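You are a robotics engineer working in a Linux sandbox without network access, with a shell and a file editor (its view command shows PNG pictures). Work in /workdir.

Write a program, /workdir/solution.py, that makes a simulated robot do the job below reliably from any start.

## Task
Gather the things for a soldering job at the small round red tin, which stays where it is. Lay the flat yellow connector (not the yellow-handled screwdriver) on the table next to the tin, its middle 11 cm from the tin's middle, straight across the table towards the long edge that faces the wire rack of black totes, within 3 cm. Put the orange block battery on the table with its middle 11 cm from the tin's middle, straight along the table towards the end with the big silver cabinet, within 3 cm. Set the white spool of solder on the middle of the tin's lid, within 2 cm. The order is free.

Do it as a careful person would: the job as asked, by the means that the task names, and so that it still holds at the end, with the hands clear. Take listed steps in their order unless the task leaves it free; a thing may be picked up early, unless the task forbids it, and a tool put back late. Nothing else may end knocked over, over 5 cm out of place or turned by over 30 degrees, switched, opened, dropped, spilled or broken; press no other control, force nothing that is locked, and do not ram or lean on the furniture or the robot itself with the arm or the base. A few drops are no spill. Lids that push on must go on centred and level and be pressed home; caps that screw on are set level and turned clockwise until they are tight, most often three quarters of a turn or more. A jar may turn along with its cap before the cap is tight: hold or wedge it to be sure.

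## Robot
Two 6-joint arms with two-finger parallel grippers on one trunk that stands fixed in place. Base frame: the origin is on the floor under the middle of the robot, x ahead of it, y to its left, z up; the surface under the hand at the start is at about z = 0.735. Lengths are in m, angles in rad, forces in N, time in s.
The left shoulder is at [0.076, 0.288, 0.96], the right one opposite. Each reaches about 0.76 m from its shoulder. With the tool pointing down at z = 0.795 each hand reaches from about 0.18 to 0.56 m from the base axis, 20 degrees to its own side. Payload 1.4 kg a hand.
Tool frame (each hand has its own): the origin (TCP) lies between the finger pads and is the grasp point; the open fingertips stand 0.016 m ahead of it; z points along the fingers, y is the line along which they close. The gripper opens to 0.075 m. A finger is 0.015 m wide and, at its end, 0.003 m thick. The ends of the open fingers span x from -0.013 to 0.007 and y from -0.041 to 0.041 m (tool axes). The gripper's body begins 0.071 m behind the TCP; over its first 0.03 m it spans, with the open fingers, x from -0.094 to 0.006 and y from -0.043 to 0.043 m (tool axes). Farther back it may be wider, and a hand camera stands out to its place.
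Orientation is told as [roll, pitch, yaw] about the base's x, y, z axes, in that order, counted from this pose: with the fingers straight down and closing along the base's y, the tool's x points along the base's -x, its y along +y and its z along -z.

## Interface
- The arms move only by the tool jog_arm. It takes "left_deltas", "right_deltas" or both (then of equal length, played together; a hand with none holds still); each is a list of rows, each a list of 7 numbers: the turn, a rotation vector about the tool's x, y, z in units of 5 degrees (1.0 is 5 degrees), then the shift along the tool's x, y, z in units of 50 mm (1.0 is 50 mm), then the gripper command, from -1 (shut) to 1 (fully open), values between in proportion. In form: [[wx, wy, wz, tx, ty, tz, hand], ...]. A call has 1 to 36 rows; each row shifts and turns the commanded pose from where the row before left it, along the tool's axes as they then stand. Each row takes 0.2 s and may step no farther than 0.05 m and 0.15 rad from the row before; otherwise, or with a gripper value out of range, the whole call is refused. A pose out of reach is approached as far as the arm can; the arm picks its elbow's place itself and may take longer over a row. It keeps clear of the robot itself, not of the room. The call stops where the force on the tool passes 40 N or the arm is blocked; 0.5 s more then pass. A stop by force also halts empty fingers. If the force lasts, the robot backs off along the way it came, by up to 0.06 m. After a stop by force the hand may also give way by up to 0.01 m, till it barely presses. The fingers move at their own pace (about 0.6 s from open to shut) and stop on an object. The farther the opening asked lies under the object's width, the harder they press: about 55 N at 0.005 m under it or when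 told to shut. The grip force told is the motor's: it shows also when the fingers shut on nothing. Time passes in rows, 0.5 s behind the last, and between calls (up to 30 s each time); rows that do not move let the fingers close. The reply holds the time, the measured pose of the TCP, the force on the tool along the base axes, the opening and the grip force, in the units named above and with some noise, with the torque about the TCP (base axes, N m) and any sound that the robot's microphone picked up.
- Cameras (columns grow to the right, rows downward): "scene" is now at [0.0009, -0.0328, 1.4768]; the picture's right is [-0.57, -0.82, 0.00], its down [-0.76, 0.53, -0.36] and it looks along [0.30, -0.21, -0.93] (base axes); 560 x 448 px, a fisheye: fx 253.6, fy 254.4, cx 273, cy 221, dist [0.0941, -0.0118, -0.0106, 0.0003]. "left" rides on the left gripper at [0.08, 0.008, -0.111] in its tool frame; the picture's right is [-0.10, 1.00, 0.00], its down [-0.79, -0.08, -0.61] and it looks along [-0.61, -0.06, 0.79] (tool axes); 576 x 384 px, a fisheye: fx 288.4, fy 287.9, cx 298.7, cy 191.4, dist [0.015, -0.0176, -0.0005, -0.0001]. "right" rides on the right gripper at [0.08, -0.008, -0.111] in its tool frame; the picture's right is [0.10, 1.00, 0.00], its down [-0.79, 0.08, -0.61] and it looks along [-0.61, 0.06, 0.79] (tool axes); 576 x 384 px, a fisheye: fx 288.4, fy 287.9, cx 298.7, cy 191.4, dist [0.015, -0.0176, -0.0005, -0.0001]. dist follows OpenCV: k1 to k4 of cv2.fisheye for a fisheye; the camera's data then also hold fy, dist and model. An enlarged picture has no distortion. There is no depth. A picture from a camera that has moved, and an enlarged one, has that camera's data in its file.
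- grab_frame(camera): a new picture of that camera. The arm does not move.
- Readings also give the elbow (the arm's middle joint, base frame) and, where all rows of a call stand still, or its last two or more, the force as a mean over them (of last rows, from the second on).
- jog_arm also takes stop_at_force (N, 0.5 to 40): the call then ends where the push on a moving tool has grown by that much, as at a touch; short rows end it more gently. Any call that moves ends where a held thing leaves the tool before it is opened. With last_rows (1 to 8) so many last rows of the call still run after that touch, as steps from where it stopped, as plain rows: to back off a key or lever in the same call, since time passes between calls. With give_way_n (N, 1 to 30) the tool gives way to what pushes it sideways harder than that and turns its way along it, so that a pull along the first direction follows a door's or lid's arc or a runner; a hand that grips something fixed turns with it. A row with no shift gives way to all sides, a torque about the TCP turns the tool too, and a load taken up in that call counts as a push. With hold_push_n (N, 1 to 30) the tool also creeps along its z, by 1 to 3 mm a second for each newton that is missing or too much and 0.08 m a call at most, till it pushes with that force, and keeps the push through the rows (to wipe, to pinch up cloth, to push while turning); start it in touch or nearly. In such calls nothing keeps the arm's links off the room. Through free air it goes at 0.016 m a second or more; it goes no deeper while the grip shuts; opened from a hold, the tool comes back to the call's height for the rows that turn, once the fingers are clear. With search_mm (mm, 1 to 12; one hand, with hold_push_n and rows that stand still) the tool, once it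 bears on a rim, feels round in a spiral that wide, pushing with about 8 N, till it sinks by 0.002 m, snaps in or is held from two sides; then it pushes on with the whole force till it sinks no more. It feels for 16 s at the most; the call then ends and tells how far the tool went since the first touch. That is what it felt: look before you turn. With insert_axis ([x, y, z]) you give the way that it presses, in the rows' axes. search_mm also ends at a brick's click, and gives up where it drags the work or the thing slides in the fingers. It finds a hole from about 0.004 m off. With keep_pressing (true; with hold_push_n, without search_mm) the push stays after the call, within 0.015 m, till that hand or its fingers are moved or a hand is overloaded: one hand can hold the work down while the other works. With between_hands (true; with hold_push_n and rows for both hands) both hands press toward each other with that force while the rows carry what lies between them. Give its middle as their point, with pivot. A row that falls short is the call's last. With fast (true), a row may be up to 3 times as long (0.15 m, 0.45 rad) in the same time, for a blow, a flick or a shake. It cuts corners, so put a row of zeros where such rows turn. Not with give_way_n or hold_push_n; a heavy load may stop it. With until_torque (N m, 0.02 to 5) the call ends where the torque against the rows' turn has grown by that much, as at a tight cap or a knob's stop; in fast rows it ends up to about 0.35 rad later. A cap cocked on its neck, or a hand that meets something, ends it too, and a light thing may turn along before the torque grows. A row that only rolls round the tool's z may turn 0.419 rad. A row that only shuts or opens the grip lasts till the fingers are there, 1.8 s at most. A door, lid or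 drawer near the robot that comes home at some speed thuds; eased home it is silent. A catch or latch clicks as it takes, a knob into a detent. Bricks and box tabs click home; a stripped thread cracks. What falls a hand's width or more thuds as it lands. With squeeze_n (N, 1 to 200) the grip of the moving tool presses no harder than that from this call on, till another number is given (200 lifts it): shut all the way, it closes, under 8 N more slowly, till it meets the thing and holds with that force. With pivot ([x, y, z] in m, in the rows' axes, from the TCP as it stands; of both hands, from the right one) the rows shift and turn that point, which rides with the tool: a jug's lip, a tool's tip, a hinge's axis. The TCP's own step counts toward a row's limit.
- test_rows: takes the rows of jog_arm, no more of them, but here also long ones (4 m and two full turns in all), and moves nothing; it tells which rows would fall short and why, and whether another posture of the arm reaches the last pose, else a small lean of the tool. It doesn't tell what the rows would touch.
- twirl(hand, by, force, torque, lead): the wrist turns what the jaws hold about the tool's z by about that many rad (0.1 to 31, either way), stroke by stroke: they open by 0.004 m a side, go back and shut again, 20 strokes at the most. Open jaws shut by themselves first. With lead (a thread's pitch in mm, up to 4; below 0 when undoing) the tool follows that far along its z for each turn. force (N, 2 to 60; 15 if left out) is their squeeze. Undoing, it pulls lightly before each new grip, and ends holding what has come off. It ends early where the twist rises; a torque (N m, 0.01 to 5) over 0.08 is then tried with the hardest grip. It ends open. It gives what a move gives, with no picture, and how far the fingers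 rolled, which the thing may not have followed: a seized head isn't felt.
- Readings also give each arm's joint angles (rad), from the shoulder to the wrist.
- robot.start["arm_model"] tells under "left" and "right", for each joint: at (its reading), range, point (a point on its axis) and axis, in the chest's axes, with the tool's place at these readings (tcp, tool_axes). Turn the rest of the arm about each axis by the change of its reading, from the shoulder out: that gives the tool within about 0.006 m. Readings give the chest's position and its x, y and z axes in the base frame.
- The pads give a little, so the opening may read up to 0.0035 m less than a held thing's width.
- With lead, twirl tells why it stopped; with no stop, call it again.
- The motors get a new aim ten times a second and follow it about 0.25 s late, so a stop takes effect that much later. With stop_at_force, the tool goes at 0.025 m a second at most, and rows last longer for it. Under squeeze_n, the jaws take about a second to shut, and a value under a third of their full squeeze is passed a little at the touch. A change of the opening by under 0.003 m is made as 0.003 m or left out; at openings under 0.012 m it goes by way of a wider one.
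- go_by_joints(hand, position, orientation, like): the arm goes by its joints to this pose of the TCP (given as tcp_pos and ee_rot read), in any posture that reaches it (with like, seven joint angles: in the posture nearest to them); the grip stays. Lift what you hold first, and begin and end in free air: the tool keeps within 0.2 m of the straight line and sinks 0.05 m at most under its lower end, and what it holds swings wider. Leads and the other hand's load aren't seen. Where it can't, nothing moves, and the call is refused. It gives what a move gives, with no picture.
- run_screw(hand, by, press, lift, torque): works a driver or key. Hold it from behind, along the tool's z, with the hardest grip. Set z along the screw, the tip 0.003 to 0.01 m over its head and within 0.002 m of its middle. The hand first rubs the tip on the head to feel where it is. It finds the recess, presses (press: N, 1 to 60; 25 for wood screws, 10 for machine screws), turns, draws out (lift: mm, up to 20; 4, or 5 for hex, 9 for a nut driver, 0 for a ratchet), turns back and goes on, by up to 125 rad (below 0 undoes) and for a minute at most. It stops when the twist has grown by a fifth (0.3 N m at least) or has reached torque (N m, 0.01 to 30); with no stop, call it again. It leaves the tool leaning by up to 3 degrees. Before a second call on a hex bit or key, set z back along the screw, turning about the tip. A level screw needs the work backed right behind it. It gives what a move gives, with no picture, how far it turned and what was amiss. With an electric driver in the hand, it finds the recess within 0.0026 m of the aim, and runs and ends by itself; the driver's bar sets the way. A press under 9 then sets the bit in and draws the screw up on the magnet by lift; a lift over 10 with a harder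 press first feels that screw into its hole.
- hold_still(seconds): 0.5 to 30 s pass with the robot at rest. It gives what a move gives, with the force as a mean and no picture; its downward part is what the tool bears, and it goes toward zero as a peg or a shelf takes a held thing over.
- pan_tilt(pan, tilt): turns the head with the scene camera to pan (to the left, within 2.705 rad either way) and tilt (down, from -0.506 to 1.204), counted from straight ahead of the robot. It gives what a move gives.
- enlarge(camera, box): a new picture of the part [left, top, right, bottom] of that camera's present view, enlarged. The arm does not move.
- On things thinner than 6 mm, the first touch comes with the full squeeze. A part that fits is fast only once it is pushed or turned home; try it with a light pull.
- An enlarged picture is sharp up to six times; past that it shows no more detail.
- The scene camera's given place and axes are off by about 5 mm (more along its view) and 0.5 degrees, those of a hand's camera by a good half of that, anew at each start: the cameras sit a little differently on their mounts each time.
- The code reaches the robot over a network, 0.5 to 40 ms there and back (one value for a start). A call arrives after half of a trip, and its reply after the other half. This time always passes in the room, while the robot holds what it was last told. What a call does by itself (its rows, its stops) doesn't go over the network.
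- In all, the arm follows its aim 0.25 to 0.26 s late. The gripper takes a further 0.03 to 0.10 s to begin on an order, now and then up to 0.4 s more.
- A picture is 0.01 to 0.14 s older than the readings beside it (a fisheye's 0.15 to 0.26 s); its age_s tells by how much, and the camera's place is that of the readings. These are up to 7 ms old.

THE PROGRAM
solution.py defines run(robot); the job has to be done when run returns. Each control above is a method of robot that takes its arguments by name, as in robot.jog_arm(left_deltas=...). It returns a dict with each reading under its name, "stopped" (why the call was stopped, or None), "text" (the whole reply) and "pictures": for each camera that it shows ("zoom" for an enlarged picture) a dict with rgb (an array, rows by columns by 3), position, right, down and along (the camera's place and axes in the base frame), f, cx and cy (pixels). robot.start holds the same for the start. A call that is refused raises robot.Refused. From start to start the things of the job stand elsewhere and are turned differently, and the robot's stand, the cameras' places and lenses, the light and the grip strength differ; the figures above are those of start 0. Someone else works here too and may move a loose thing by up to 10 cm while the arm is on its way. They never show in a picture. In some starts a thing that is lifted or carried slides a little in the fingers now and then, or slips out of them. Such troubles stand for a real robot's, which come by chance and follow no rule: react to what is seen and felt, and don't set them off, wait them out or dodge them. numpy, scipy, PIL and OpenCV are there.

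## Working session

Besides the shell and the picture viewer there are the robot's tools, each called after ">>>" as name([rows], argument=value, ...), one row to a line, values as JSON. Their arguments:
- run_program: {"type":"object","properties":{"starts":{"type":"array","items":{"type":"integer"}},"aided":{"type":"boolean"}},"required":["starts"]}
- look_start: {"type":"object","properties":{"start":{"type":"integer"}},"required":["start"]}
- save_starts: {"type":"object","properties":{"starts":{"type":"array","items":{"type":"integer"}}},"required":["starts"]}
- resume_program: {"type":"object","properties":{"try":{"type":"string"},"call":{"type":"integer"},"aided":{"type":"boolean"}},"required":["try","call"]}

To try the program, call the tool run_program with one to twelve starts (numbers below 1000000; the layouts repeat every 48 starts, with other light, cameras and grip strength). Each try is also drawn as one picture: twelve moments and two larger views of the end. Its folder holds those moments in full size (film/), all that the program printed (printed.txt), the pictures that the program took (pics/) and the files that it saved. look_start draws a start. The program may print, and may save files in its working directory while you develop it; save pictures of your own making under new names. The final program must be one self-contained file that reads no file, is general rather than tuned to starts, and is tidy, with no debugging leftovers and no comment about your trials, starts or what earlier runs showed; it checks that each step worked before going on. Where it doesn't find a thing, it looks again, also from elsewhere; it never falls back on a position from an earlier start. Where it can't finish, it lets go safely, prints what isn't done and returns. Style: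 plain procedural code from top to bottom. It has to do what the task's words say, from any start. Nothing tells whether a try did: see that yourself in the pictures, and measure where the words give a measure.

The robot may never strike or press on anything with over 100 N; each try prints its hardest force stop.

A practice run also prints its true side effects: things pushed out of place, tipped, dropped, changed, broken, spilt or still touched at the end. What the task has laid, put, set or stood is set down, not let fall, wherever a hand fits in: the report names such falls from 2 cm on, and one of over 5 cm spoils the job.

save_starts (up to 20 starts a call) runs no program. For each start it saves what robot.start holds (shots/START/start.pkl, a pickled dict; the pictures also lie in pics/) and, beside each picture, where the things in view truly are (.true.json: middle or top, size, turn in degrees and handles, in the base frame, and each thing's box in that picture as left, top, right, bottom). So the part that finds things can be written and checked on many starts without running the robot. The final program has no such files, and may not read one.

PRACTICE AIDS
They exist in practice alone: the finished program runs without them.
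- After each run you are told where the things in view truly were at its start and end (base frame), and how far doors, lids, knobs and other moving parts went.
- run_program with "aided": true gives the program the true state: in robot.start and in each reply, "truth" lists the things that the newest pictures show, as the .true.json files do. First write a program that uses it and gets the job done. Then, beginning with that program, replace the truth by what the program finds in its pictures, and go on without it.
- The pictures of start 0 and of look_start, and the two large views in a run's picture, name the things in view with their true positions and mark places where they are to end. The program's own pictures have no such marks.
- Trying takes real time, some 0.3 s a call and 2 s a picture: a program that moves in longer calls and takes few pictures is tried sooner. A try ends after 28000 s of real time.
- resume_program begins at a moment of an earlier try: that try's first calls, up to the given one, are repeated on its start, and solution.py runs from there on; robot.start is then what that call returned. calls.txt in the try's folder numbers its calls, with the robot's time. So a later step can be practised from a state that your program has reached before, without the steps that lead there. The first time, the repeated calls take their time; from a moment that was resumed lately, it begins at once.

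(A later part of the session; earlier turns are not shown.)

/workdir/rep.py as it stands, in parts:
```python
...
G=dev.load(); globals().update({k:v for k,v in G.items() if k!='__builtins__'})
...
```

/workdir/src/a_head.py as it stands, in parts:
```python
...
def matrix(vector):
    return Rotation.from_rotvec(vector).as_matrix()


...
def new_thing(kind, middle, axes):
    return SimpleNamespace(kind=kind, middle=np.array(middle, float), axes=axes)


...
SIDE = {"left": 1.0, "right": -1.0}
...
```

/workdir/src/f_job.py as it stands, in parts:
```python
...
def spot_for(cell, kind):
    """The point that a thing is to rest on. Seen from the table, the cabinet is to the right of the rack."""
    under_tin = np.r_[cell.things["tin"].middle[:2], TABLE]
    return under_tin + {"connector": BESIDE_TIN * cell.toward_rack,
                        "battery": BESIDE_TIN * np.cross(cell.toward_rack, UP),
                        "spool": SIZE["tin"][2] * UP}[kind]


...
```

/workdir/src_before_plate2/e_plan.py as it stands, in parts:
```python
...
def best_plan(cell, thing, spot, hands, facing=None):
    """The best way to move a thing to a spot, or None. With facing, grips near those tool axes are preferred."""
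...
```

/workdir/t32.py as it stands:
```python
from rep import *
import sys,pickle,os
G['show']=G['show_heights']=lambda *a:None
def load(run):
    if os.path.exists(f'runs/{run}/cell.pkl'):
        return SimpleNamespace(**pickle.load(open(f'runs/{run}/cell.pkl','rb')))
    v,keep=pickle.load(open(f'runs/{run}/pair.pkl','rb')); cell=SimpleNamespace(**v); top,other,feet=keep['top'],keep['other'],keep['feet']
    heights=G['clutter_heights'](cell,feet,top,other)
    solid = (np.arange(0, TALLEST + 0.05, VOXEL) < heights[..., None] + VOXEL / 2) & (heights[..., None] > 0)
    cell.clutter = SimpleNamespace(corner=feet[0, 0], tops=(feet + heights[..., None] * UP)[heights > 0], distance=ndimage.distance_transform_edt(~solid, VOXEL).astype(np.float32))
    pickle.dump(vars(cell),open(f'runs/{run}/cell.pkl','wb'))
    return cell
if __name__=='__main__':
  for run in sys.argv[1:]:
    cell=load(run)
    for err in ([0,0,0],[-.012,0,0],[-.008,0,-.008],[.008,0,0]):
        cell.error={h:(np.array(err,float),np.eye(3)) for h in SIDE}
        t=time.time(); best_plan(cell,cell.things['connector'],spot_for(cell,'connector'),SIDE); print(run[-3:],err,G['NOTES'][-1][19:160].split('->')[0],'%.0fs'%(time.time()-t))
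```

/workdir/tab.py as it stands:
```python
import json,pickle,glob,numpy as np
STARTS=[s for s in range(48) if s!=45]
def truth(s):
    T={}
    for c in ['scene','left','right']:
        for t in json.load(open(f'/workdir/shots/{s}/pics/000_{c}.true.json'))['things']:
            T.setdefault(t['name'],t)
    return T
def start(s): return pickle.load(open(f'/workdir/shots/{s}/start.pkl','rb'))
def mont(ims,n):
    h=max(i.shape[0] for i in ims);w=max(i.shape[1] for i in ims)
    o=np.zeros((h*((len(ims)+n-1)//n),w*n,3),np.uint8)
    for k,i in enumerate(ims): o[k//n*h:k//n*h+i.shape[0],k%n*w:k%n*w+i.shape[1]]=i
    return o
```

```bash
cd /workdir && cat src/d_survey.py; cat src/z_dev.py; cat rep.py dev.py
```

```text
# ------------------------------------------------------- finding the things

HEAD_TILT = 0.85
STEREO_PAN = 1.2
VOXEL, GRID, TALLEST = 0.005, 260, 0.27


def head_view(cell, pan, tilt=HEAD_TILT):
    cell.readings = cell.robot.pan_tilt(pan=float(np.clip(pan, -2.7, 2.7)), tilt=tilt)
    return cell.robot.grab_frame(camera="scene")["pictures"]["scene"]


def hand_camera(cell, hand):
    """The hand's camera as it truly stands now, with its picture from the start."""
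    (first, first_axes), (position, axes) = read_pose(cell, hand, cell.robot.start), true_pose(cell, hand)
    return moved_camera(cell.robot.start["pictures"][hand], position - first, axes @ first_axes.T, first)


def truly_placed(cell, name, picture):
    if name == "scene":
        return picture
    return moved_camera(picture, *cell.error[name], read_pose(cell, name)[0])


def enlarged(cell, name, camera, point, radius):
    """A new picture of what lies within a radius of a point."""
    size = np.array(camera["rgb"].shape[1::-1])
    half = np.clip(camera["f"] * radius / length(point - camera["position"]), 46, 150)
    middle = np.clip(to_pixels(camera, point), half, size - half)
    box = [int(edge) for edge in (*(middle - half), *(middle + half))]
    return truly_placed(cell, name, cell.robot.enlarge(camera=name, box=box)["pictures"]["zoom"])


def behind_plate(camera):
    (middle, size), steps = PLATE, np.linspace(-0.5, 0.5, 30)
    return silhouette(camera, [middle + size * np.array(list(product(steps, steps, (-0.5, 0.5))))])


def behind_arms(cell, camera):
    parts = [corners(size) + middle for middle, size in BODY[1:]]
    for hand in SIDE:
        pose = true_pose(cell, hand)
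        fingers = [carried(pose, finger_points(grip_width(cell, hand), side)) for side in (1, -1)]
        if length(camera["position"] - pose[0]) < 0.16:
            rail = carried(pose, corners([0.1, 0.09, 0.01]) + [-0.044, 0, -0.073])
            parts += fingers + [rail]
        else:
            links = np.r_[[SHOULDER[hand]], pose_for(hand, joints_at(cell, hand, pose))[2]]
            ball = block([0.08] * 3, 0.04)
            parts += [np.r_[start + ball, end + ball] for start, end in zip(links, links[1:])]
            parts.append(np.concatenate(fingers + [carried(pose, hand_points(hand))]))
    return grown(silhouette(camera, parts), int(0.014 * camera["f"]))


def behind_robot(cell, camera):
    """Mask of the pixels that the robot may cover."""
    return behind_arms(cell, camera) | grown(behind_plate(camera), int(0.014 * camera["f"]))


def behind_others(cell, camera, kind, place):
    """Mask of the pixels where the plate, another thing or the clutter may hide this place."""
    eye = camera["position"]
    parts = [part for thing in cell.things.values() for part in shape_of(thing)
             if thing.kind != kind and length(thing.middle - eye) < length(place - eye)]
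    if cell.clutter:
        tops = cell.clutter.tops
        tops = tops[(apart(tops, eye) < apart(place, eye) - 0.02) & (apart(tops, place) < 0.2)]
        parts += [corners([VOXEL, VOXEL, top[2] - TABLE]) + top - (top[2] - TABLE) / 2 * UP for top in tops]
    return snapped(camera, behind_plate(camera)) | grown(silhouette(camera, parts), int(0.003 * camera["f"]))


def hints(cell, view, kind):
    """Places within reach where a view shows a patch of the thing's colour, the likeliest first."""
    top = top_view([view], np.array([0.3, 0.0, TABLE]), 0.0, 0.0025, 800)
    reachable = np.minimum(*(apart(top["spots"], place) for place in SHOULDER.values())) < 0.9
    free = top["seen"] & reachable & ~grown(behind_robot(cell, top), -3)
    expected = np.prod(np.sort(SIZE[kind])[1:]) / 0.0025 ** 2
    masks = colour_masks(top["rgb"] * free[..., None], kind)
    likeness, found, places = np.mean(masks, axis=0), [], []
    for mask in masks:
        for patch in patches(grown(grown(mask, -1), 1), 0.06 * expected):
            standing_out = likeness[patch].mean() - likeness[grown(patch, 6) & ~grown(patch, 2)].mean()
            found.append((0.15 * abs(np.log(patch.sum() / expected)) - standing_out, tuple(middle_pixel(patch))))
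    for _, pixel in sorted(found):
        place = at_height(top["position"], to_rays(top, pixel), TABLE + 0.02)
        if all(apart(place, other) > 0.04 for other in places):
            places.append(place)
    return places[:12]


def find(cell, name, view, kind):
    """Look for a thing in a view, first where it was last. Tells whether it was found."""
    if kind == "tin" and "spool" in cell.things and cell.things["spool"].middle[2] > TABLE + SIZE["tin"][2]:
        return True  # The spool rests on it and hides it.
    last = [cell.things[kind].middle] if kind in cell.things else []
    best, best_score = None, 0.58
    for place in last + hints(cell, view, kind):
        if best_score > 0.8 or not in_view(view, place):
            continue
        close = enlarged(cell, name, view, place, 0.1)
        hidden = behind_arms(cell, close) | behind_others(cell, close, kind, place)
        for outline in outlines(close, kind, place, 0.08, hidden):
            fits = [resting_fit(outline, kind, TABLE)]
            if kind == "spool" and "tin" in cell.things:
                score, thing = resting_fit(outline, kind, TABLE + SIZE["tin"][2])
                if thing and apart(thing.middle, cell.things["tin"].middle) < 0.035:
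                    fits.append((score, thing))
            for score, thing in fits:
                if score > best_score:
                    best, best_score = thing, score
    say('find', name, kind, best and describe(cell, best), round(best_score, 2), level=1 if best else 0)  #dev
    if best:
        cell.things[kind] = best
    return best is not None


def survey(cell, kinds):
    """Find these things with the head from several sides, then with the hands. Tells which are missing."""
    missing = list(kinds)
    for pan in cell.home_pan, -0.8, 0.8:
        if missing:
            view = head_view(cell, pan)
            missing = [kind for kind in missing if not find(cell, "scene", view, kind)]
    for hand, turn in product(SIDE, (-1.2, 1.2)):
        if missing:
            bearing = -SIDE[hand] * INWARD
            pose = SHOULDER[hand] + 0.26 * level(bearing) + 0.02 * UP, tool_axes(bearing + turn, 0.0)
            travel(cell, hand, way_in(cell, hand, pose))
            view = cell.robot.grab_frame(camera=hand)["pictures"][hand]
            missing = [kind for kind in missing if not find(cell, hand, view, kind)]
            park(cell, hand)
    for kind in missing:
        cell.things.pop(kind, None)
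    return missing


# ----------------------------------------------- the table and its clutter

def bare_table(top, free, tin):
    """Mask of the pixels of a top view that show the bare table: its colour, and no edges."""
    pixel = (top["position"][2] - TABLE) / top["f"]
    shades = cv2.GaussianBlur(np.log(top["rgb"] + np.float32(8)), (0, 0), 1.2)
    shades -= np.median(shades[free & (apart(top["spots"], tin.middle) < 0.25)], axis=0)
    light = shades.mean(-1)
    like = free & (np.abs(shades - light[..., None]).max(-1) < 0.09) & (light > -0.55) & (light < 0.7)
    like &= ndimage.gaussian_gradient_magnitude(light, 1.0) < 0.03
    inner = grown(like, -int(0.007 / pixel))
    return like & grown(np.any(patches(inner, (0.12 / pixel) ** 2), axis=0), int(0.008 / pixel))


def across_table(cell):
    """The bearing square to the table's long edges, one way or the other."""
    tin = cell.things["tin"]
    top = top_view([head_view(cell, bearing_of(tin.middle))], tin.middle, 0.0, 0.003, 600)
    free = top["seen"] & ~behind_robot(cell, top)
    whole = ndimage.binary_fill_holes(bare_table(top, free, tin))
    edge = top["spots"][whole & ~grown(whole, -1) & grown(free, -4)]
    bearings = np.arange(720) * np.pi / 720
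    lines = ((edge - tin.middle) @ level(bearings).T / 0.002 + 1000).astype(int)
    votes = [np.convolve(np.bincount(line), [1, 2, 2, 1]).max() for line in lines.T]
    show('edge', top["rgb"], whole & ~grown(whole, -1) & grown(free, -4), ~free)  #dev
    return bearings[np.argmax(votes)]


def find_rack(cell):
    """The way across the table toward the rack: the side with the totes' yellow lids."""
    across = across_table(cell)
    for tilt in 0.45, 0.15:
        lids = []
        for bearing in across, across - np.pi:
            view = head_view(cell, bearing, tilt)
            hue, strength, value = hue_strength_value(view["rgb"])
            yellow = (hue > 45) & (hue < 70) & (strength > 0.5) & (value > 0.3)
            lids.append((yellow & (pixel_rays(view) @ level(bearing) > 0.75)).sum())
        say('rack', np.round(across / DEGREE, 1), lids)  #dev
        if max(lids) > 100 + 3 * min(lids):
            return level(across - np.pi * np.argmax(lids))
    raise Setback("the rack of totes was not found")


def aligned(top, other, bare):
    """The other top view's picture, laid onto this one by the grain of the bare table."""
    grains = []
    for rgb in top["rgb"], other["rgb"]:
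        light = np.log(rgb.mean(-1, dtype=np.float32) + 20)
        grains.append(np.clip(cv2.GaussianBlur(light, (0, 0), 1.5) - cv2.GaussianBlur(light, (0, 0), 7), -0.02, 0.02))
    likeness = cv2.matchTemplate(np.pad(grains[1] * bare, 20), grains[0] * bare, cv2.TM_CCORR)
    warp = np.eye(3, dtype=np.float32)
    warp[:2, 2] = np.array(cv2.minMaxLoc(likeness)[3]) - 20
    stop = cv2.TERM_CRITERIA_COUNT | cv2.TERM_CRITERIA_EPS, 30, 1e-4
    try:
        warp = cv2.findTransformECC(*grains, warp.copy(), cv2.MOTION_HOMOGRAPHY, stop, bare.astype(np.uint8), 1)[1]
    except cv2.error:
        print("The two views of the table are matched by a shift only.")
    say('warp', warp.ravel(), level=1)  #dev
    return cv2.warpPerspective(other["rgb"], warp, bare.shape[::-1], flags=cv2.INTER_CUBIC | cv2.WARP_INVERSE_MAP)


def stereo_heights(top, other, bare):
    """For each pixel of a top view, how high over the table the two views put it."""
    pair = [cv2.GaussianBlur(np.clip((np.log(rgb + np.float32(20)) - 3) * 95, 0, 255), (0, 0), 0.7).astype(np.uint8)
            for rgb in (top["rgb"], aligned(top, other, bare))]
    matcher = cv2.StereoSGBM_create(minDisparity=-4, numDisparities=32, blockSize=5, P1=200, P2=2400,
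                                    mode=cv2.STEREO_SGBM_MODE_HH)
    depth = top["position"][2] - TABLE
    slip = cv2.medianBlur(np.maximum(matcher.compute(*pair), 0).astype(np.float32), 5) / 16 * depth / top["f"]
    return depth * slip / (apart(top["position"], other["position"]) + slip)


def stereo_scale(cell, top, heights):
    """How the measured heights of the known things compare with their true ones."""
    ratios = []
    for points in map(surface, cell.things.values()):
        tallest = points[:, 2].max()
        face = silhouette(top, [points[points[:, 2] > tallest - 0.003]])
        ratios += [np.median(heights[face]) / (tallest - TABLE)] if face.any() else []
    return np.clip(np.median(ratios), 0.7, 1.3)


def column_heights(top, feet, mask):
    """How tall a column on each foot could be without leaving a mask of the top view."""
    heights, standing = np.zeros(feet.shape[:2]), np.ones(feet.shape[:2], bool)
    for height in np.arange(0.002, TALLEST, 0.003):
        pixels = to_pixels(top, feet + height * UP).round().astype(int).clip(0, len(mask) - 1)
        standing &= mask[pixels[..., 1], pixels[..., 0]]
        heights[standing] = height
    return heights


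def clutter_heights(cell, feet, top, other):
    """The clutter's height on each foot of a grid.

    Small things are measured by stereo. Large ones are too plain for that,
    and are taken to be as tall as they could be.
    """
    eye = top["position"]
    free = top["seen"] & other["seen"] & ~behind_robot(cell, top)
    bare = bare_table(top, free, cell.things["tin"])
    own = grown(silhouette(top, [part for thing in cell.things.values() for part in shape_of(thing)]), 7)
    if "connector" in cell.things:
        grey = hue_strength_value(top["rgb"])[1] < 0.25
        own &= ~(grey & grown(silhouette(top, shape_of(cell.things["connector"])), -2))

    edges = np.percentile(top["spots"][bare] @ cell.toward_rack, [0.1, 99.9])

    def on_table(points):
        return np.abs(points @ cell.toward_rack - edges.mean()) < np.ptp(edges) / 2 - 0.015

    small = grown(~bare, -3) & free & ~own & on_table(top["spots"])
    rise = stereo_heights(top, other, grown(bare, -8))
    rise = rise[small] / stereo_scale(cell, top, rise)
    points = eye + (top["spots"][small] - eye) * (1 - rise[:, None] / (eye[2] - TABLE))
    index = tuple(((points - feet[0, 0]) / VOXEL).round().astype(int)[:, :2].clip(0, GRID - 1).T)
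    heights, support = np.zeros((2, GRID, GRID))
    np.maximum.at(heights, index, rise)
    np.add.at(support, index, 1)
    heights = np.minimum(heights * (support > 5), column_heights(top, feet, grown(~bare, 1)))
    heights = ndimage.median_filter(ndimage.grey_closing(heights, 3), 3)

    large = grown(grown(~bare & ~own, -45), 45)
    in_sight = (column_heights(top, feet, free) > 0) & on_table(feet)
    heights = np.maximum(heights, ndimage.grey_opening(column_heights(top, feet, large) * in_sight, 5))
    heights[heights < 0.008] = 0
    for thing in cell.things.values():
        heights[thing_distance(feet + (thing.middle[2] - TABLE) * UP, thing) < 0.006] = 0
    show('bare', top["rgb"], small, ~free)  #dev
    return heights


def map_clutter(cell):
    """Measure what else stands on the table, and how far each point above the table is from it."""
    tin = cell.things["tin"].middle
    middle = np.mean([thing.middle for thing in cell.things.values()], axis=0)
    ahead = bearing_of(tin)
    tiles = [middle + 0.24 * level(ahead + (quarter + 0.5) * np.pi / 2) for quarter in range(4)]
    views = []
    for pan in cell.home_pan + np.copysign(STEREO_PAN, ahead - cell.home_pan), cell.home_pan:
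        view = head_view(cell, pan)
        views.insert(0, [view] + [enlarged(cell, "scene", view, tile, 0.23) for tile in tiles])
    baseline = bearing_of(views[1][0]["position"] - views[0][0]["position"])
    offsets = (np.stack(np.indices((GRID, GRID)), -1) - GRID / 2) * VOXEL
    feet = np.dstack([tin[:2] + offsets, np.full((GRID, GRID), TABLE)])
    heights = clutter_heights(cell, feet, *(top_view(group, tin, baseline, 0.001, 1300) for group in views))
    solid = (np.arange(0, TALLEST + 0.05, VOXEL) < heights[..., None] + VOXEL / 2) & (heights[..., None] > 0)
    cell.clutter = SimpleNamespace(corner=feet[0, 0], tops=(feet + heights[..., None] * UP)[heights > 0],
                                   distance=ndimage.distance_transform_edt(~solid, VOXEL).astype(np.float32))
    show_heights(heights)  #dev


# ---- development only
import pickle, time, traceback
np.set_printoptions(precision=1, suppress=True, linewidth=200)
NAME = {'tin': 'flux tin lid', 'spool': 'solder spool', 'battery': 'block battery', 'connector': 'thermocouple connector'}
TRUTH = {}
NOTES = []
VERBOSE = 0
SHOWN = [0]
LOG = []


def say(*a, level=0):
    line = f"[{len(LOG)}] " + ' '.join(str(np.array(x) if isinstance(x, list) and x and isinstance(x[0], float) else x) for x in a)
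    NOTES.append(line)
    if level <= VERBOSE - 1:
        print(line)


def describe(cell, thing):
    o = f"{thing.middle * 1000} yaw {bearing_of(thing.axes[:, 0] if upright(thing) else thing.axes[:, 2]) / DEGREE:.0f} {'' if upright(thing) else 'LYING'}"
    t = TRUTH.get(NAME[thing.kind])
    if t:
        o += f" err {(thing.middle - t['centre'])[:2] * 1000} trueyaw {t['yaw']}"
    return o


def show(name, rgb, *masks):
    im = rgb.copy()
    for m, c in zip(masks, [(255, 0, 255), (0, 0, 255), (0, 255, 0)]):
        im[m] = 0.5 * im[m] + 0.5 * np.array(c)
    SHOWN[0] += 1
    cv2.imwrite(f'dbg_{SHOWN[0]:02d}_{name}.jpg', im[..., ::-1])


def show_heights(h):
    im = cv2.applyColorMap(np.clip(h / 0.08 * 255, 0, 255).astype(np.uint8), cv2.COLORMAP_TURBO)[::-1, ::-1, ::-1]
    show('heights', cv2.resize(im, None, fx=3, fy=3, interpolation=cv2.INTER_NEAREST))


UNITS = np.array([1000] * 3 + [1 / DEGREE] * 3 + [1000, 1000, 1 / DEGREE])
FITS = []


def tell_pose(pose):
    p, R = pose
    head = np.arctan2(-R[0, 1], R[1, 1]); z = turned('z', -head) @ R[:, 2]
    return f"{p * 1000} head {head / DEGREE:.0f} tilt {np.arctan2(z[0], np.hypot(z[1], z[2])) / DEGREE:.0f} bank {np.arcsin(R[2, 1]) / DEGREE:.0f}"


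def tell_plan(cell, thing, plan):
    pose = pose_on(thing, plan.hold); h = plan.hand
    g = [gaps(cell, carried(pose, pts), [thing.kind]) for pts in (hand_points(h), both_fingers(plan.opening))]
    low = carried(pose, hand_points(h))[:, 2].min() - TABLE
    pad = (pose[0] + pose[1] @ PAD - thing.middle) @ thing.axes
    return (f"{h} cost {plan.cost:.1f} (place {plan.note[0]:.1f}) {tell_pose(pose)} pad {pad * 1000} open {plan.opening * 1000:.0f} gaps {np.array(g + [low]) * 1000}"
            f" spare {joints_for(h, *as_read(cell, h, pose))[1] * 1000:.0f} -> {tell_pose(plan.note[1])}")


def true_height(thing):
    t = TRUTH.get(NAME[thing.kind])
    return f"dz {(thing.middle[2] - t['centre'][2]) * 1000:.1f} tilt {np.arccos(min(1, abs(thing.axes[2, 2]))) / DEGREE:.0f} truetilt {t.get('tilt')}" if t else ''


def draw_fit(sights):
    for ol, th in sights:
        sc = match(ol, th); key = (len(LOG), th.kind)
        if FITS and FITS[-1][0] == key:
            if FITS[-1][1] >= sc:
                continue
            FITS.pop()
        im = ol.camera['rgb'].copy(); im[ol.hidden] = im[ol.hidden] * .7 + np.array([0, 0, 70])
        for part in shape_of(th):
            cv2.polylines(im, [cv2.convexHull(to_pixels(ol.camera, part).round().astype(np.int32))], True, (255, 0, 255), 1)
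        for p in to_pixels(ol.camera, ol.camera['position'] + ol.rim):
            cv2.circle(im, tuple(map(int, p.round())), 2, (0, 255, 0), -1)
        im = cv2.resize(im, (320, 320), interpolation=cv2.INTER_AREA)
        cv2.putText(im, f'{len(LOG)} {sc:.2f}', (5, 20), 0, .6, (255, 255, 0), 2)
        FITS.append((key, sc, im))


SIGHTS = []


def keep_sight(camera, thing, hidden, within, pose):
    c = {k: v for k, v in camera.items() if k != 'rgb'}
    SIGHTS.append((len(LOG), c, cv2.imencode('.png', camera['rgb'])[1], vars(thing).copy(), np.packbits(hidden), within, pose, dict(TRUTH)))


def save_fits():
    pickle.dump(SIGHTS, open('sights.pkl', 'wb'))
    if FITS:
        o = np.zeros((320 * ((len(FITS) + 5) // 6), 320 * 6, 3), np.uint8)
        for k, f in enumerate(FITS):
            o[k // 6 * 320:k // 6 * 320 + 320, k % 6 * 320:k % 6 * 320 + 320] = f[2]
        cv2.imwrite('fits.jpg', o[..., ::-1])


class Log:
    def __init__(s, robot):
        s.r = robot; s.start = robot.start; s.Refused = robot.Refused
        s.keep('start', {}, robot.start)

    def keep(s, n, k, r):
        for t in r.get('truth', []) or []:
            TRUTH[t['name']] = t
        r = dict(r); r['pictures'] = {c: {a: b for a, b in p.items() if a != 'rgb'} for c, p in (r.get('pictures') or {}).items()}
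        LOG.append((n, k, r))

    def __getattr__(s, n):
        f = getattr(s.r, n)

        def g(**k):
            r = f(**k); s.keep(n, k, r)
            return r
        return g


plain_run = globals().get('run')


def run(robot):
    try:
        plain_run(Log(robot))
    except Exception:
        NOTES.append(traceback.format_exc()); print(traceback.format_exc()[-900:])
    finally:
        save_fits()
        pickle.dump(LOG, open('log.pkl', 'wb'))
        open('notes.txt', 'w').write('\n'.join(NOTES) + '\n')


def truths():
    return ' '.join(f"{k[:4]} {np.array(TRUTH[n]['centre']) * 1000} {TRUTH[n]['yaw']}" for k, n in NAME.items() if n in TRUTH and k in ('connector', 'spool'))
import dev,os,sys,time,glob; from off import loadlog,mont
G=dev.load(); globals().update({k:v for k,v in G.items() if k!='__builtins__'})
class Replay:
    def __init__(s,run,i=1):
        s.L=loadlog(run); s.i=i; s.start=s.L[0][2]; s.Refused=KeyError
        for n,k,r in s.L[:i]:
            for t in r.get('truth',[]): G['TRUTH'][t['name']]=t
    def __getattr__(s,n):
        def g(**k):
            if n=='enlarge':
                j=s.i; C=[]
                while j<len(s.L) and s.L[j][0] in('enlarge','grab_frame'):
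                    if s.L[j][0]==n: C.append(s.L[j])
                    j+=1
                m,kk,r=min(C,key=lambda c:np.abs(np.array(c[1]['box'])-k['box']).sum())
            else:
                while s.L[s.i][0]!=n: s.i+=1
                m,kk,r=s.L[s.i]; s.i+=1
            for t in r.get('truth',[]): G['TRUTH'][t['name']]=t
            return r
        return g
def cell_at(run,i):
    """cell as it was after call i, with things from the truth unless given"""
    rb=Replay(run,i+1); cell=new_cell(rb); cell.readings=rb.L[i][2]['state']
    cell.command={h:read_pose(cell,h) for h in SIDE}
    return cell
import glob
def load():
    g={}
    for f in sorted(glob.glob('/workdir/src/[a-z]_*.py')): exec(compile(open(f).read(),f,'exec'),g)
    return g
```

```bash
cd /workdir && ls runs | tail -20; ls runs/*/cell.pkl runs/*/pair.pkl 2>/dev/null; cat nt.sh nt2.sh; grep -v "ease\|down\|saw\|hold \|  off" runs/051_start260/notes.txt | cut -c1-220 | head -80
```

```text
049_start232
049_start233
049_start234
049_start235
049_start236
049_start238
049_start239
050_start198
051_start198
051_start242
051_start246
051_start251
051_start260
051_start270
051_start273
051_start278
051_start287
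052_start278
053_start278
054_start278
runs/012_start0/cell.pkl
runs/012_start18/cell.pkl
runs/012_start4/cell.pkl
runs/012_start6/cell.pkl
runs/012_start7/cell.pkl
runs/020_start54/cell.pkl
runs/020_start54/pair.pkl
runs/020_start58/pair.pkl
runs/020_start60/pair.pkl
runs/020_start62/cell.pkl
runs/020_start62/pair.pkl
runs/020_start69/cell.pkl
runs/020_start69/pair.pkl
runs/020_start76/cell.pkl
runs/020_start76/pair.pkl
runs/035_start132/cell.pkl
runs/035_start143/cell.pkl
#!/bin/bash
# brief notes of a run
grep -v "   ease\|   down\|park lead\|warp\|  error\|  off \|saw tin 0 \|find scene.* \(1.0\|0.9[0-9]*\)$\|  hold " runs/$1/notes.txt | cut -c1-200
#!/bin/bash
# the connector's part of a run
awk '/plan connector/{on=1} /plan battery|plan spool/{on=0} on' runs/$1/notes.txt | grep -v "   down\|warp\|  off \|  hold \|saw tin\|both\|find scene" | cut -c1-${2:-165}
[15] find scene tin [ 399.1 -101.9  764.5] yaw -6  0.93
[21] rack 0.5 [np.int64(5591), np.int64(0)]
[31] find scene spool [ 184.2 -234.7  750.5] yaw -1  1.0
[32] find scene tin [ 402.7 -104.5  764.5] yaw 2  0.94
[33] find scene battery [370.3  83.2 759. ] yaw -32  1.0
[35] find scene connector [702.2  30.2 746. ] yaw -14  1.0
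[47] warp [ 1.  -0.  -3.8  0.   1.  13.6  0.  -0.   1. ]
[47] plan connector left cost 5.1 (place 0.6) [678.4  35.9 753.7] head -14 tilt 48 bank 0 pad [-16.7  -0.    6. ] open 54 gaps [26.3 27.2 21.8] spare 11 -> [500.4 -82.3 753.7] head -60 tilt 48 bank 0
[47] plan battery right cost 0.8 (place 0.1) [367.5  78.6 767. ] head 58 tilt 12 bank 0 pad [0. 0. 2.] open 54 gaps [90.  86.3 87.3] spare 52 -> [ 401.  -219.2  767. ] head 60 tilt 12 bank 0
[51]   error [-7.1 -3.3 -5.6] [-0.3 -0.9  0.4]
[51] plan battery right cost 0.9 (place 0.1) [369.6  79.8 767. ] head 57 tilt 12 bank 0 pad [0. 0. 2.] open 54 gaps [89.  84.4 87.3] spare 41 -> [ 400.2 -218.6  767. ] head 50 tilt 12 bank 0
[54]   error [-5.9 -4.6 -4.9] [-0.5 -0.9  0.4]
[58]   error [-5.4 -4.8 -5.2] [-0.5 -0.8  0.4]
[60]   lowered [-1.5 -1.3  1.7] height 15.325466376035934 spare 41.49088915531357 [-3.1 -4.1  1.6]
[61]   grip 0.0251 59.8
[64]   held at [368.2  80.3 779.1] yaw -33   0.97
[64]   placing 0.12 [ 399.7 -220.6  769.2] head 50 tilt 12 bank -0
[67]   error [-8.7 -5.  -2.7] [-0.1 -1.2  0.9]
[69]   held at [ 399.8 -214.4  847.2] yaw -39   0.99
[69]   placing 0.06 [ 399.4 -220.9  769.2] head 50 tilt 12 bank 0
[86]   touch [-0.1 -0.7 -1.2]
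[95] find scene spool [ 184.1 -234.7  750.5] yaw -1  1.0
[96] find scene tin [ 402.7 -104.6  764.5] yaw 5  0.96
[97] find scene battery [ 406.8 -213.9  759. ] yaw 146  1.0
[98] find scene connector [702.1  30.1 746. ] yaw -14  1.0
[110] warp [ 1.  -0.  -0.4  0.   1.  14.5  0.  -0.   1. ]
[110] plan connector left cost 5.2 (place 0.6) [678.3  35.9 753.7] head -14 tilt 48 bank 0 pad [-16.7  -0.    6. ] open 54 gaps [17.6 23.9 21.8] spare 11 -> [500.5 -82.4 753.7] head -60 tilt 48 bank 0
[113]   error [-13.3   3.5  -8. ] [ 2.8  3.7 -0.1]
[113] plan connector left cost 5.8 (place 0.6) [681.   35.1 753.7] head -13 tilt 48 bank 0 pad [-16.7  -0.    6. ] open 54 gaps [18.8 25.1 21.8] spare 9 -> [500.5 -82.4 753.7] head -60 tilt 48 bank 0
[116]   error [-14.3   3.5 -15.9] [ 3.   4.  -0.1]
[116] plan connector left cost 5.3 (place 0.6) [681.2  35.2 753.7] head -14 tilt 48 bank 0 pad [-16.7  -0.    6. ] open 54 gaps [18.5 25.4 21.8] spare 9 -> [500.5 -82.4 753.7] head -60 tilt 48 bank 0
[121]   error [-14.5   3.9 -16.6] [ 3.   3.5 -0. ]
[125]   lowered [ 1.6 -0.6 -4.8] height 4.289521113473804 spare 7.658142388513811 [-5.2  1.8  2.7]
[126]   grip 0.0251 60.2
[129]   held at [697.1  31.4 753.8] yaw -14   0.4
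[129]   placing 1.0 [505.  -82.5 753. ] head -70 tilt 44 bank -0
[132]   error [ -2.2   8.7 -16.6] [ 3.4  2.5 -0.8]
[134]   held at [533.9 -97.9 847.6] yaw -54   0.45
[134]   placing 1.42 [493.3 -80.  761.5] head -65 tilt 50 bank -0
[156]   touch [  2.2  -2.1 -10.2]
[164] find scene spool [ 184.2 -234.7  750.5] yaw 6  1.0
[165] find scene tin [ 402.8 -104.6  764.5] yaw 3  0.96
[166] find scene battery [ 406.8 -214.2  759. ] yaw -38  0.86
[167] find scene connector [ 506.5 -100.9  746. ] yaw 116  1.0
[179] warp [ 1.  -0.  -1.7  0.   1.  12.9  0.  -0.   1. ]
[179] plan spool right cost 2.8 (place 1.1) [ 183.9 -234.7  756.6] head 0 tilt -27 bank 0 pad [ 0.  0. -2.] open 75 gaps [83.7 98.1 42.1] spare 256 -> [ 402.6 -104.3  815.6] head -46 tilt -27 bank 0
[183]   error [-1.9 -3.5 -4.1] [-0.4 -0.5  0.3]
[183] plan spool right cost 3.0 (place 1.2) [ 184.9 -232.7  756.6] head -0 tilt -27 bank 0 pad [ 0.  0. -2.] open 75 gaps [82.2 96.2 42.1] spare 251 -> [ 402.3 -104.1  817. ] head -46 tilt -24 bank 0
[187]   unseen spool in sight
[189]   unseen spool in sight
[189] SETBACK the spool is not where it was
[209] find scene spool None 0.58
[210] find scene tin [ 402.8 -104.6  764.5] yaw 5  0.95
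[211] find scene battery [ 406.9 -214.   759. ] yaw -36  0.98
[212] find scene connector [ 506.4 -100.9  746. ] yaw 116  1.0
[227] find scene spool None 0.58
[242] find scene spool None 0.58
[258] find left spool None 0.58
[276] find left spool None 0.58
[283] find right spool [ 151.4 -281.9  750.5] yaw 4  0.86
[299] warp [ 1.  -0.  -1.4  0.   1.  12.8  0.  -0.   1. ]
[299] plan spool None
[299] plan spool None
[299] plan spool None
[299] plan spool None
[299] STOPPED there is no safe way to move the spool
```

```bash
cd /workdir && grep -v "ease\|down\|hold \|  off" runs/051_start242/notes.txt | cut -c1-220 | head -120; cat off.py
```

```text
[14] find scene tin [416.5   6.9 764.5] yaw 3  0.95
[20] rack 0.2 [np.int64(5283), np.int64(0)]
[27] find scene spool [189.1 -63.2 750.5] yaw 1  1.0
[28] find scene tin [416.4   2.2 764.5] yaw -4  0.96
[30] find scene battery [462.4 196.5 759. ] yaw 40  0.99
[32] find scene connector [724.1 202.1 746. ] yaw -14  1.0
[44] warp [ 1.  -0.  12.7 -0.   1.   0.3 -0.  -0.   1. ]
[44] plan connector left cost 2.4 (place 0.9) [710.9 203.8 753.7] head -8 tilt 48 bank 0 pad [-5.4 -0.6  6. ] open 55 gaps [25.4 26.7 21.8] spare 27 -> [525.1  15.9 753.7] head -84 tilt 48 bank 0
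[44] plan battery right cost 0.8 (place 0.0) [456.4 191.5 763.1] head 40 tilt 45 bank 0 pad [0. 0. 2.] open 45 gaps [73.  94.5 38.5] spare 41 -> [ 411.  -112.8  763.1] head 40 tilt 45 bank 0
[48]   saw battery (0.99, 'colour', array([ 1.9,  4.3, -4. ,  3.6,  0.9, -0.6, -0.4, -0.9,  5.1]))
[48]   error [ 1.9  4.3 -4. ] [ 3.6  0.9 -0.6]
[48] plan battery right cost 1.1 (place 0.1) [456.5 190.1 763.1] head 45 tilt 45 bank 0 pad [0. 0. 2.] open 45 gaps [57.5 93.9 38.5] spare 40 -> [ 411.  -112.8  763.1] head 40 tilt 45 bank 0
[51]   saw battery (1.0, 'colour', array([-1.3,  3.1,  1.7,  0.2,  0.6, -0.2,  0.3, -0.6,  1.3]))
[51]   error [ 0.5  7.4 -2.2] [ 3.8  1.5 -0.8]
[56]   saw battery (1.0, 'colour', array([ 0.9, -0.8,  0.1, -0.2,  0.1,  0.1, -0.2,  0.2, -0.5]))
[56]   error [ 1.4  6.6 -2.1] [ 3.6  1.6 -0.8]
[59]   lowered [ 0.3 -0.   2.8] height 13.27207793864227 spare 44.08314606413211 [-1.6 -1.7  1.6]
[60]   grip 0.016 58.9
[63]   held at [456.5 187.2 772. ] yaw 45   0.96
[63]   placing 0.06 [ 412.8 -110.6  766.8] head 40 tilt 45 bank 0
[66]   saw tin (0.91, 'colour', array([ 5.6,  1.2,  2.4,  0.3, -1.1, -0.9,  0. ,  0. ,  0. ]))
[66]   error [7.  7.8 0.2] [ 3.9  0.4 -1.6]
[68]   held at [ 419.  -107.4  845.5] yaw 39   0.99
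[68]   placing 0.02 [ 412.8 -110.7  766.9] head 40 tilt 46 bank -0
[86]   touch [ 8.2  3.8 -2. ]
[94] find scene spool [189.  -63.2 750.5] yaw -3  1.0
[95] find scene tin [416.2   2.1 764.5] yaw 1  0.94
[96] find scene battery [ 425.2 -102.6  759. ] yaw 39  1.0
[97] find scene connector [723.6 202.  746. ] yaw -14  1.0
[109] warp [ 1.   0.  11.2 -0.   1.   0.  -0.   0.   1. ]
[109] plan connector left cost 2.0 (place 0.6) [710.6 205.1 753.7] head -14 tilt 48 bank 0 pad [-5.6 -0.   6. ] open 54 gaps [28.6 26.4 21.8] spare 27 -> [521.6  15.2 753.7] head -70 tilt 48 bank 0
[112]   saw connector (1.0, 'colour', array([ 4.4,  2. , -2.7,  1.3,  0.8, -0.3, -0.4,  0.4,  1.1]))
[112]   error [ 4.4  2.  -2.7] [ 1.3  0.8 -0.3]
[112] plan connector left cost 2.2 (place 0.7) [710.2 205.2 753.9] head -13 tilt 46 bank 0 pad [-5.5  0.   6. ] open 54 gaps [30.1 28.2 25.7] spare 30 -> [521.6  15.2 753.9] head -70 tilt 46 bank 0
[115]   saw connector (1.0, 'colour', array([ 0.2,  2.6, -1.4,  0.9, -0.3,  0.1, -0. ,  0.1, -0.4]))
[115]   error [ 4.7  4.6 -4.1] [ 2.2  0.5 -0.1]
[119]   saw connector (1.0, 'colour', array([ 0.8,  0.6, -0. , -0.1,  0.1,  0. , -0.1,  0. , -0.1]))
[119]   error [ 5.4  5.2 -4.1] [ 2.1  0.7 -0.1]
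[123]   lowered [ 1.3 -0.8  1.3] height 4.276439479645622 spare 30.902619977337732 [-2.1  0.7  1.7]
[124]   grip 0.025 59.4
[127]   held at [716.1 205.3 762.5] yaw -13   0.93
[127]   placing 0.65 [520.1  12.5 753.9] head -70 tilt 48 bank -0
[130]   saw tin (1.0, 'colour', array([ 2.9,  1.7, -1.7, -1. , -1.1, -0.2,  0. ,  0. ,  0. ]))
[130]   error [ 8.3  6.9 -5.9] [ 1.2 -0.5 -0.3]
[132]   held at [529.1   7.8 855.2] yaw -69   0.4
[132]   placing 0.18 [520.1  12.5 753.9] head -70 tilt 48 bank -0
[149]   touch [ 0.  -0.9 -0.1]
[157] find scene spool [189.1 -63.2 750.5] yaw 1  1.0
[158] find scene tin [416.2   2.2 764.5] yaw -4  0.94
[159] find scene battery [ 425.5 -102.5  759. ] yaw 39  0.99
[160] find scene connector [525.4  -0.6 746. ] yaw 109  1.0
[172] warp [ 1.   0.  11.7 -0.   1.   1.1 -0.  -0.   1. ]
[172] plan spool right cost 2.7 (place 1.2) [188.7 -63.2 756.6] head -0 tilt -27 bank 0 pad [ 0.  0. -2.] open 75 gaps [74.  90.4 42.1] spare 171 -> [416.    2.5 815.6] head -51 tilt -27 bank 0
[176]   saw spool (0.92, 'colour', array([  4.9,   7.9, -10.5,   1.2,  -1.3,  -0.5,  -0.5,  -1.4,   0.2]))
[177]   saw tin (1.0, 'colour', array([ 9.2, -1.5, -6.5,  0.4, -1.1, -1.6,  0. ,  0. ,  0. ]))
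[177]   both 0.91 [  4.6   4.8 -10.    0.8  -2.1  -3.9   0.   -2.7   0.5]
[177]   error [  4.6   4.8 -10. ] [ 0.8 -2.1 -3.9]
[177] plan spool right cost 4.7 (place 1.4) [187.4 -66.  756.4] head -0 tilt -18 bank 0 pad [ 0.  0. -2.] open 75 gaps [88.6 95.8 59.9] spare 191 -> [415.4   3.6 815.4] head -61 tilt -18 bank 0
[180]   saw spool (0.99, 'colour', array([ 1.3,  0.4, -0.3, -0. ,  0.1,  0. ,  0.2,  0.3,  0.1]))
[181]   saw tin (1.0, 'colour', array([ 0.8, -0.7,  0.2,  0.1,  0. , -0.2,  0. ,  0. ,  0. ]))
[181]   both 0.99 [ 0.6 -0.3 -0.2  0.1 -0.  -0.3 -0.2  0.1 -0. ]
[181]   error [  5.2   4.5 -10.3] [ 0.9 -2.1 -4.2]
[185]   saw spool (0.0, 'edges', array([-4.9,  0.7, -0.7,  0. ,  0.4, -0.1,  1. , -0.1,  0.4]))
[185]   unseen spool in sight
[187]   saw spool (0.0, 'edges', array([-5.2,  1.3, -0.8,  0.1,  0.4, -0.1,  1.1, -0.3,  0.1]))
[187]   unseen spool in sight
[187] SETBACK the spool is not where it was
[195] find scene spool [ 181.3 -140.8  750.5] yaw -1  1.0
[196] find scene tin [416.3   2.2 764.5] yaw -3  0.95
[197] find scene battery [ 425.5 -102.5  759. ] yaw 39  0.99
[198] find scene connector [524.9  -0.8 746. ] yaw 109  1.0
[210] warp [ 1.   0.  11.6 -0.   1.   1.5 -0.  -0.   1. ]
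[210] plan spool right cost 4.5 (place 1.4) [ 180.9 -140.8  756.6] head 0 tilt -27 bank 0 pad [ 0.  0. -2.] open 75 gaps [102.3 118.7  42.1] spare 223 -> [416.1   2.5 815.6] head -59 tilt -27 bank 0
[214]   saw spool (0.99, 'colour', array([  6.8,   7.7, -10.7,   0.9,  -1.5,  -0.5,  -1.3,  -1.1,   0.1]))
[215]   saw tin
[215]   error [  6.8   7.7 -10.7] [ 0.9 -1.5 -0.5]
[215] plan spool None
[215] SETBACK there is no room to grip the spool
[223] find scene spool [ 181.1 -140.9  750.5] yaw 0  1.0
[224] find scene tin [416.3   2.2 764.5] yaw -3  0.96
[225] find scene battery [ 425.5 -102.4  759. ] yaw 39  0.99
[226] find scene connector [525.   -0.8 746. ] yaw 109  1.0
[238] warp [ 1.   0.  11.6 -0.   1.   1.4 -0.  -0.   1. ]
[238] plan spool left cost 5.3 (place 1.1) [ 179.4 -140.9  759.4] head -0 tilt -18 bank 0 pad [0. 0. 1.] open 75 gaps [118.5 123.7  62.9] spare 36 -> [415.3   0.9 818.4] head 50 tilt -18 bank 0
[242]   saw spool (0.99, 'colour', array([ 10.8,   4.4, -11.3,   0.9,  -0.6,  -0.3,  -2. ,  -0.8,   0.6]))
[243]   saw tin
[243]   error [ 10.8   4.4 -11.3] [ 0.9 -0.6 -0.3]
[243] plan spool None
[243] SETBACK there is no room to grip the spool
[251] find scene spool [ 181.2 -140.9  750.5] yaw 3  1.0
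[252] find scene tin [416.3   2.2 764.5] yaw -2  0.94
[253] find scene battery [ 425.5 -102.4  759. ] yaw 39  0.98
[254] find scene connector [524.9  -0.8 746. ] yaw 109  1.0
[266] warp [ 1.   0.  11.2 -0.   1.   0.9 -0.   0.   1. ]
[266] plan spool right cost 6.7 (place 1.2) [ 182.1 -140.9  756.5] head 0 tilt -36 bank 0 pad [ 0.  0. -2.] open 75 gaps [ 93.4 116.3  23.7] spare 195 -> [416.8   1.5 815.5] head -53 tilt -36 bank 0
[270]   saw spool (0.99, 'colour', array([  5.7,   7.2, -11.6,   0.7,  -1.9,  -0.5,  -0.7,  -1.5,  -0.4]))
[271]   saw tin
[271]   error [  5.7   7.2 -11.6] [ 0.7 -1.9 -0.5]
[271] plan spool right cost 16.1 (place 1.4) [ 178.9 -142.4  756.4] head -0 tilt -18 bank 0 pad [ 0.  0. -2.] open 75 gaps [117.8 124.8  59.9] spare 253 -> [415.5   3.6 815.4] head -63 tilt -18 bank 0
[274]   saw spool (0.87, 'colour', array([ 1.3, -0.4,  0.8, -0. , -0. ,  0. , -0.3,  0.1, -0.2]))
[275]   saw tin
[275]   error [  7.    6.8 -10.8] [ 0.7 -1.9 -0.5]
[278]   saw spool (0.8, 'edges', array([-0.6,  0.8, -0.7, -0.4,  0.1,  0.2,  0.2,  0.6, -0.3]))
[278]   saw spool (0.82, 'edges', array([-0.4,  0.3, -0.6, -0.3,  0. ,  0. ,  0.5,  0.1, -0.1]))
[279]   saw tin (0.75, 'colour', array([ 4. , -5.4,  1. , -1.3, -0.6, -2.3,  0. ,  0. ,  0. ]))
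[279]   saw tin (0.75, 'colour', array([ 4. , -5.4,  1. , -1.3, -0.6, -2.3,  0. ,  0. ,  0. ]))
[279]   both 0.74 [-0.2 -1.7 -0.1 -0.9 -0.7 -3.6  1.6 -0.2 -0.4]
[279]   error [  6.8   5.1 -10.9] [-0.3 -2.7 -4.1]
[284]   saw spool (0.24, 'edges', array([-1.7, -0.4, -1.3, -0. ,  0.1, -0. ,  0.3,  0.1,  0. ]))
[284]   saw spool
[284]   unseen spool hidden
[286]   lowered [-1.2  0.   0.5] height 4.631474358968601 spare 248.5291414075092 [ 0.3 -1.1  1.6]
[287]   grip 0.0565 58.9
[290]   held at [ 191.8 -141.6  780.9] yaw 2   0.4
[290]   placing 1.39 [414.9   4.7 815.9] head -63 tilt -18 bank 0
[294]   saw tin
[294]   unseen tin hidden
[296]   held at [414.6   1.  854. ] yaw -60   0.75
[296]   placing 1.17 [416.4   4.3 812.7] head -62 tilt -21 bank -0
[311]   touch [1.9 2.3 4.7]
import pickle,json,glob,os,cv2,numpy as np
from kin import *
from tab import mont
np.set_printoptions(precision=4,suppress=True,linewidth=200)
def loadpic(path):
    c=json.load(open(path[:-4]+'.json'))
    c={k:(np.array(v) if isinstance(v,list) else v) for k,v in c.items()}
    c['rgb']=cv2.imread(path)[...,::-1].copy(); return c
def loadlog(run,images=True):
    L=pickle.load(open(f'{run}/log.pkl','rb'))
    F={c:sorted(glob.glob(f'{run}/pics/*_{c}.png'),key=lambda f:int(os.path.basename(f).split('_')[0])) for c in('scene','left','right','zoom')}
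    last=None
    for i,(n,k,r) in enumerate(L):
        if 'left_tcp_pos' in r: last=r
        r['state']=last
        for c,p in r['pictures'].items():
            if F[c]:
                p['file']=F[c].pop(0)
                if images: p['rgb']=cv2.imread(p['file'])[...,::-1].copy()
    return L
def pose(r,h):
    r=r.get('state',r); return np.array(r[h+'_tcp_pos']),rot_of(r[h+'_ee_rot'])
```

```bash
cd /workdir && cat > t60.py <<'EOF'
from t32 import *
def bare(tin=(0.41,0.0)):
    cell=load('012_start0')
    cell.clutter=SimpleNamespace(corner=cell.clutter.corner,tops=np.zeros((0,3)),distance=np.full_like(cell.clutter.distance,0.2))
    cell.things={'tin':new_thing('tin',[*tin,0.7645],np.eye(3))}
    cell.failed=[]; cell.toward_rack=np.array([1.,0,0])
    return cell
if __name__=='__main__':
  for place,tin in (((0.181,-0.141),(0.416,0.002)),((0.165,-0.141),(0.416,0.002)),((0.151,-0.282),(0.403,-0.105))):
    cell=bare(tin)
    cell.things['spool']=new_thing('spool',[*place,0.7505],np.eye(3))
    for err,turn in (([0,0,0],[0,0,0]),([6.8,7.7,-10.7],[.9,-1.5,-.5]),([10.8,4.4,-11.3],[.9,-.6,-.3]),([-8,0,8],[0,3,0])):
        cell.error={h:(np.array(err,float)/1000,matrix(np.radians(turn))) for h in SIDE}
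        t=time.time(); best_plan(cell,cell.things['spool'],spot_for(cell,'spool'),['right']); print(place,err,G['NOTES'][-1][10:160].split('->')[0],'%.0fs'%(time.time()-t))
EOF
python t60.py
```

```text
Traceback (most recent call last):
  File "/workdir/t60.py", line 10, in <module>
    cell=bare(tin)
  File "/workdir/t60.py", line 3, in bare
    cell=load('012_start0')
  File "/workdir/t32.py", line 6, in load
    return SimpleNamespace(**pickle.load(open(f'runs/{run}/cell.pkl','rb')))
TypeError: types.SimpleNamespace() argument after ** must be a mapping, not tuple
```

```bash
cd /workdir && sed -i "s/load('012_start0')/load('020_start54')/" t60.py && python t60.py
```

```text
(0.181, -0.141) [0, 0, 0] pool right cost 3.0 (place 1.4) [ 181.  -141.   756.6] head -0 tilt -30 bank 0 pad [ 0.  0. -2.] open 75 gaps [115.6 114.7  36. ] spare 214  2s
(0.181, -0.141) [6.8, 7.7, -10.7] pool right cost 3.5 (place 1.4) [ 181.9 -141.   756.5] head -0 tilt -36 bank 0 pad [ 0.  0. -2.] open 75 gaps [112.5 113.6  23.7] spare 199  2s
(0.181, -0.141) [10.8, 4.4, -11.3] pool right cost 4.0 (place 1.4) [ 182.3 -141.   756.5] head -0 tilt -39 bank 0 pad [ 0.  0. -2.] open 75 gaps [111.4 113.5  17.5] spare 195  2s
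(0.181, -0.141) [-8, 0, 8] pool right cost 3.0 (place 1.2) [ 181.9 -141.   756.5] head -0 tilt -36 bank 0 pad [ 0.  0. -2.] open 75 gaps [112.5 113.6  23.7] spare 196  2s
(0.165, -0.141) [0, 0, 0] pool right cost 3.6 (place 1.4) [ 166.3 -141.   756.5] head -0 tilt -39 bank 0 pad [ 0.  0. -2.] open 75 gaps [123.1 127.3  17.5] spare 200  2s
(0.165, -0.141) [6.8, 7.7, -10.7] pool right cost 9.1 (place 1.4) [ 167.1 -141.   756.3] head -0 tilt -45 bank 0 pad [ 0.  0. -2.] open 75 gaps [121.6 127.8   5. ] spare 187  2s
(0.165, -0.141) [10.8, 4.4, -11.3] pool right cost 13.9 (place 1.4) [ 167.1 -141.   756.3] head -0 tilt -45 bank 0 pad [ 0.  0. -2.] open 75 gaps [121.6 127.8   5. ] spare 192  1s
(0.165, -0.141) [-8, 0, 8] pool right cost 3.7 (place 1.2) [ 165.9 -141.   756.5] head -0 tilt -36 bank 0 pad [ 0.  0. -2.] open 75 gaps [124.3 127.4  23.7] spare 210  2s
(0.151, -0.282) [0, 0, 0] pool right cost 7.7 (place 1.3) [ 153.1 -282.   756.3] head -0 tilt -45 bank 0 pad [ 0.  0. -2.] open 75 gaps [146.6 147.6   5. ] spare 234  1s
(0.151, -0.282) [6.8, 7.7, -10.7] pool None 1s
(0.151, -0.282) [10.8, 4.4, -11.3] pool None 1s
(0.151, -0.282) [-8, 0, 8] pool right cost 7.3 (place 1.3) [ 153.1 -282.   756.3] head -0 tilt -45 bank 0 pad [ 0.  0. -2.] open 75 gaps [146.6 147.6   5. ] spare 234  1s
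```

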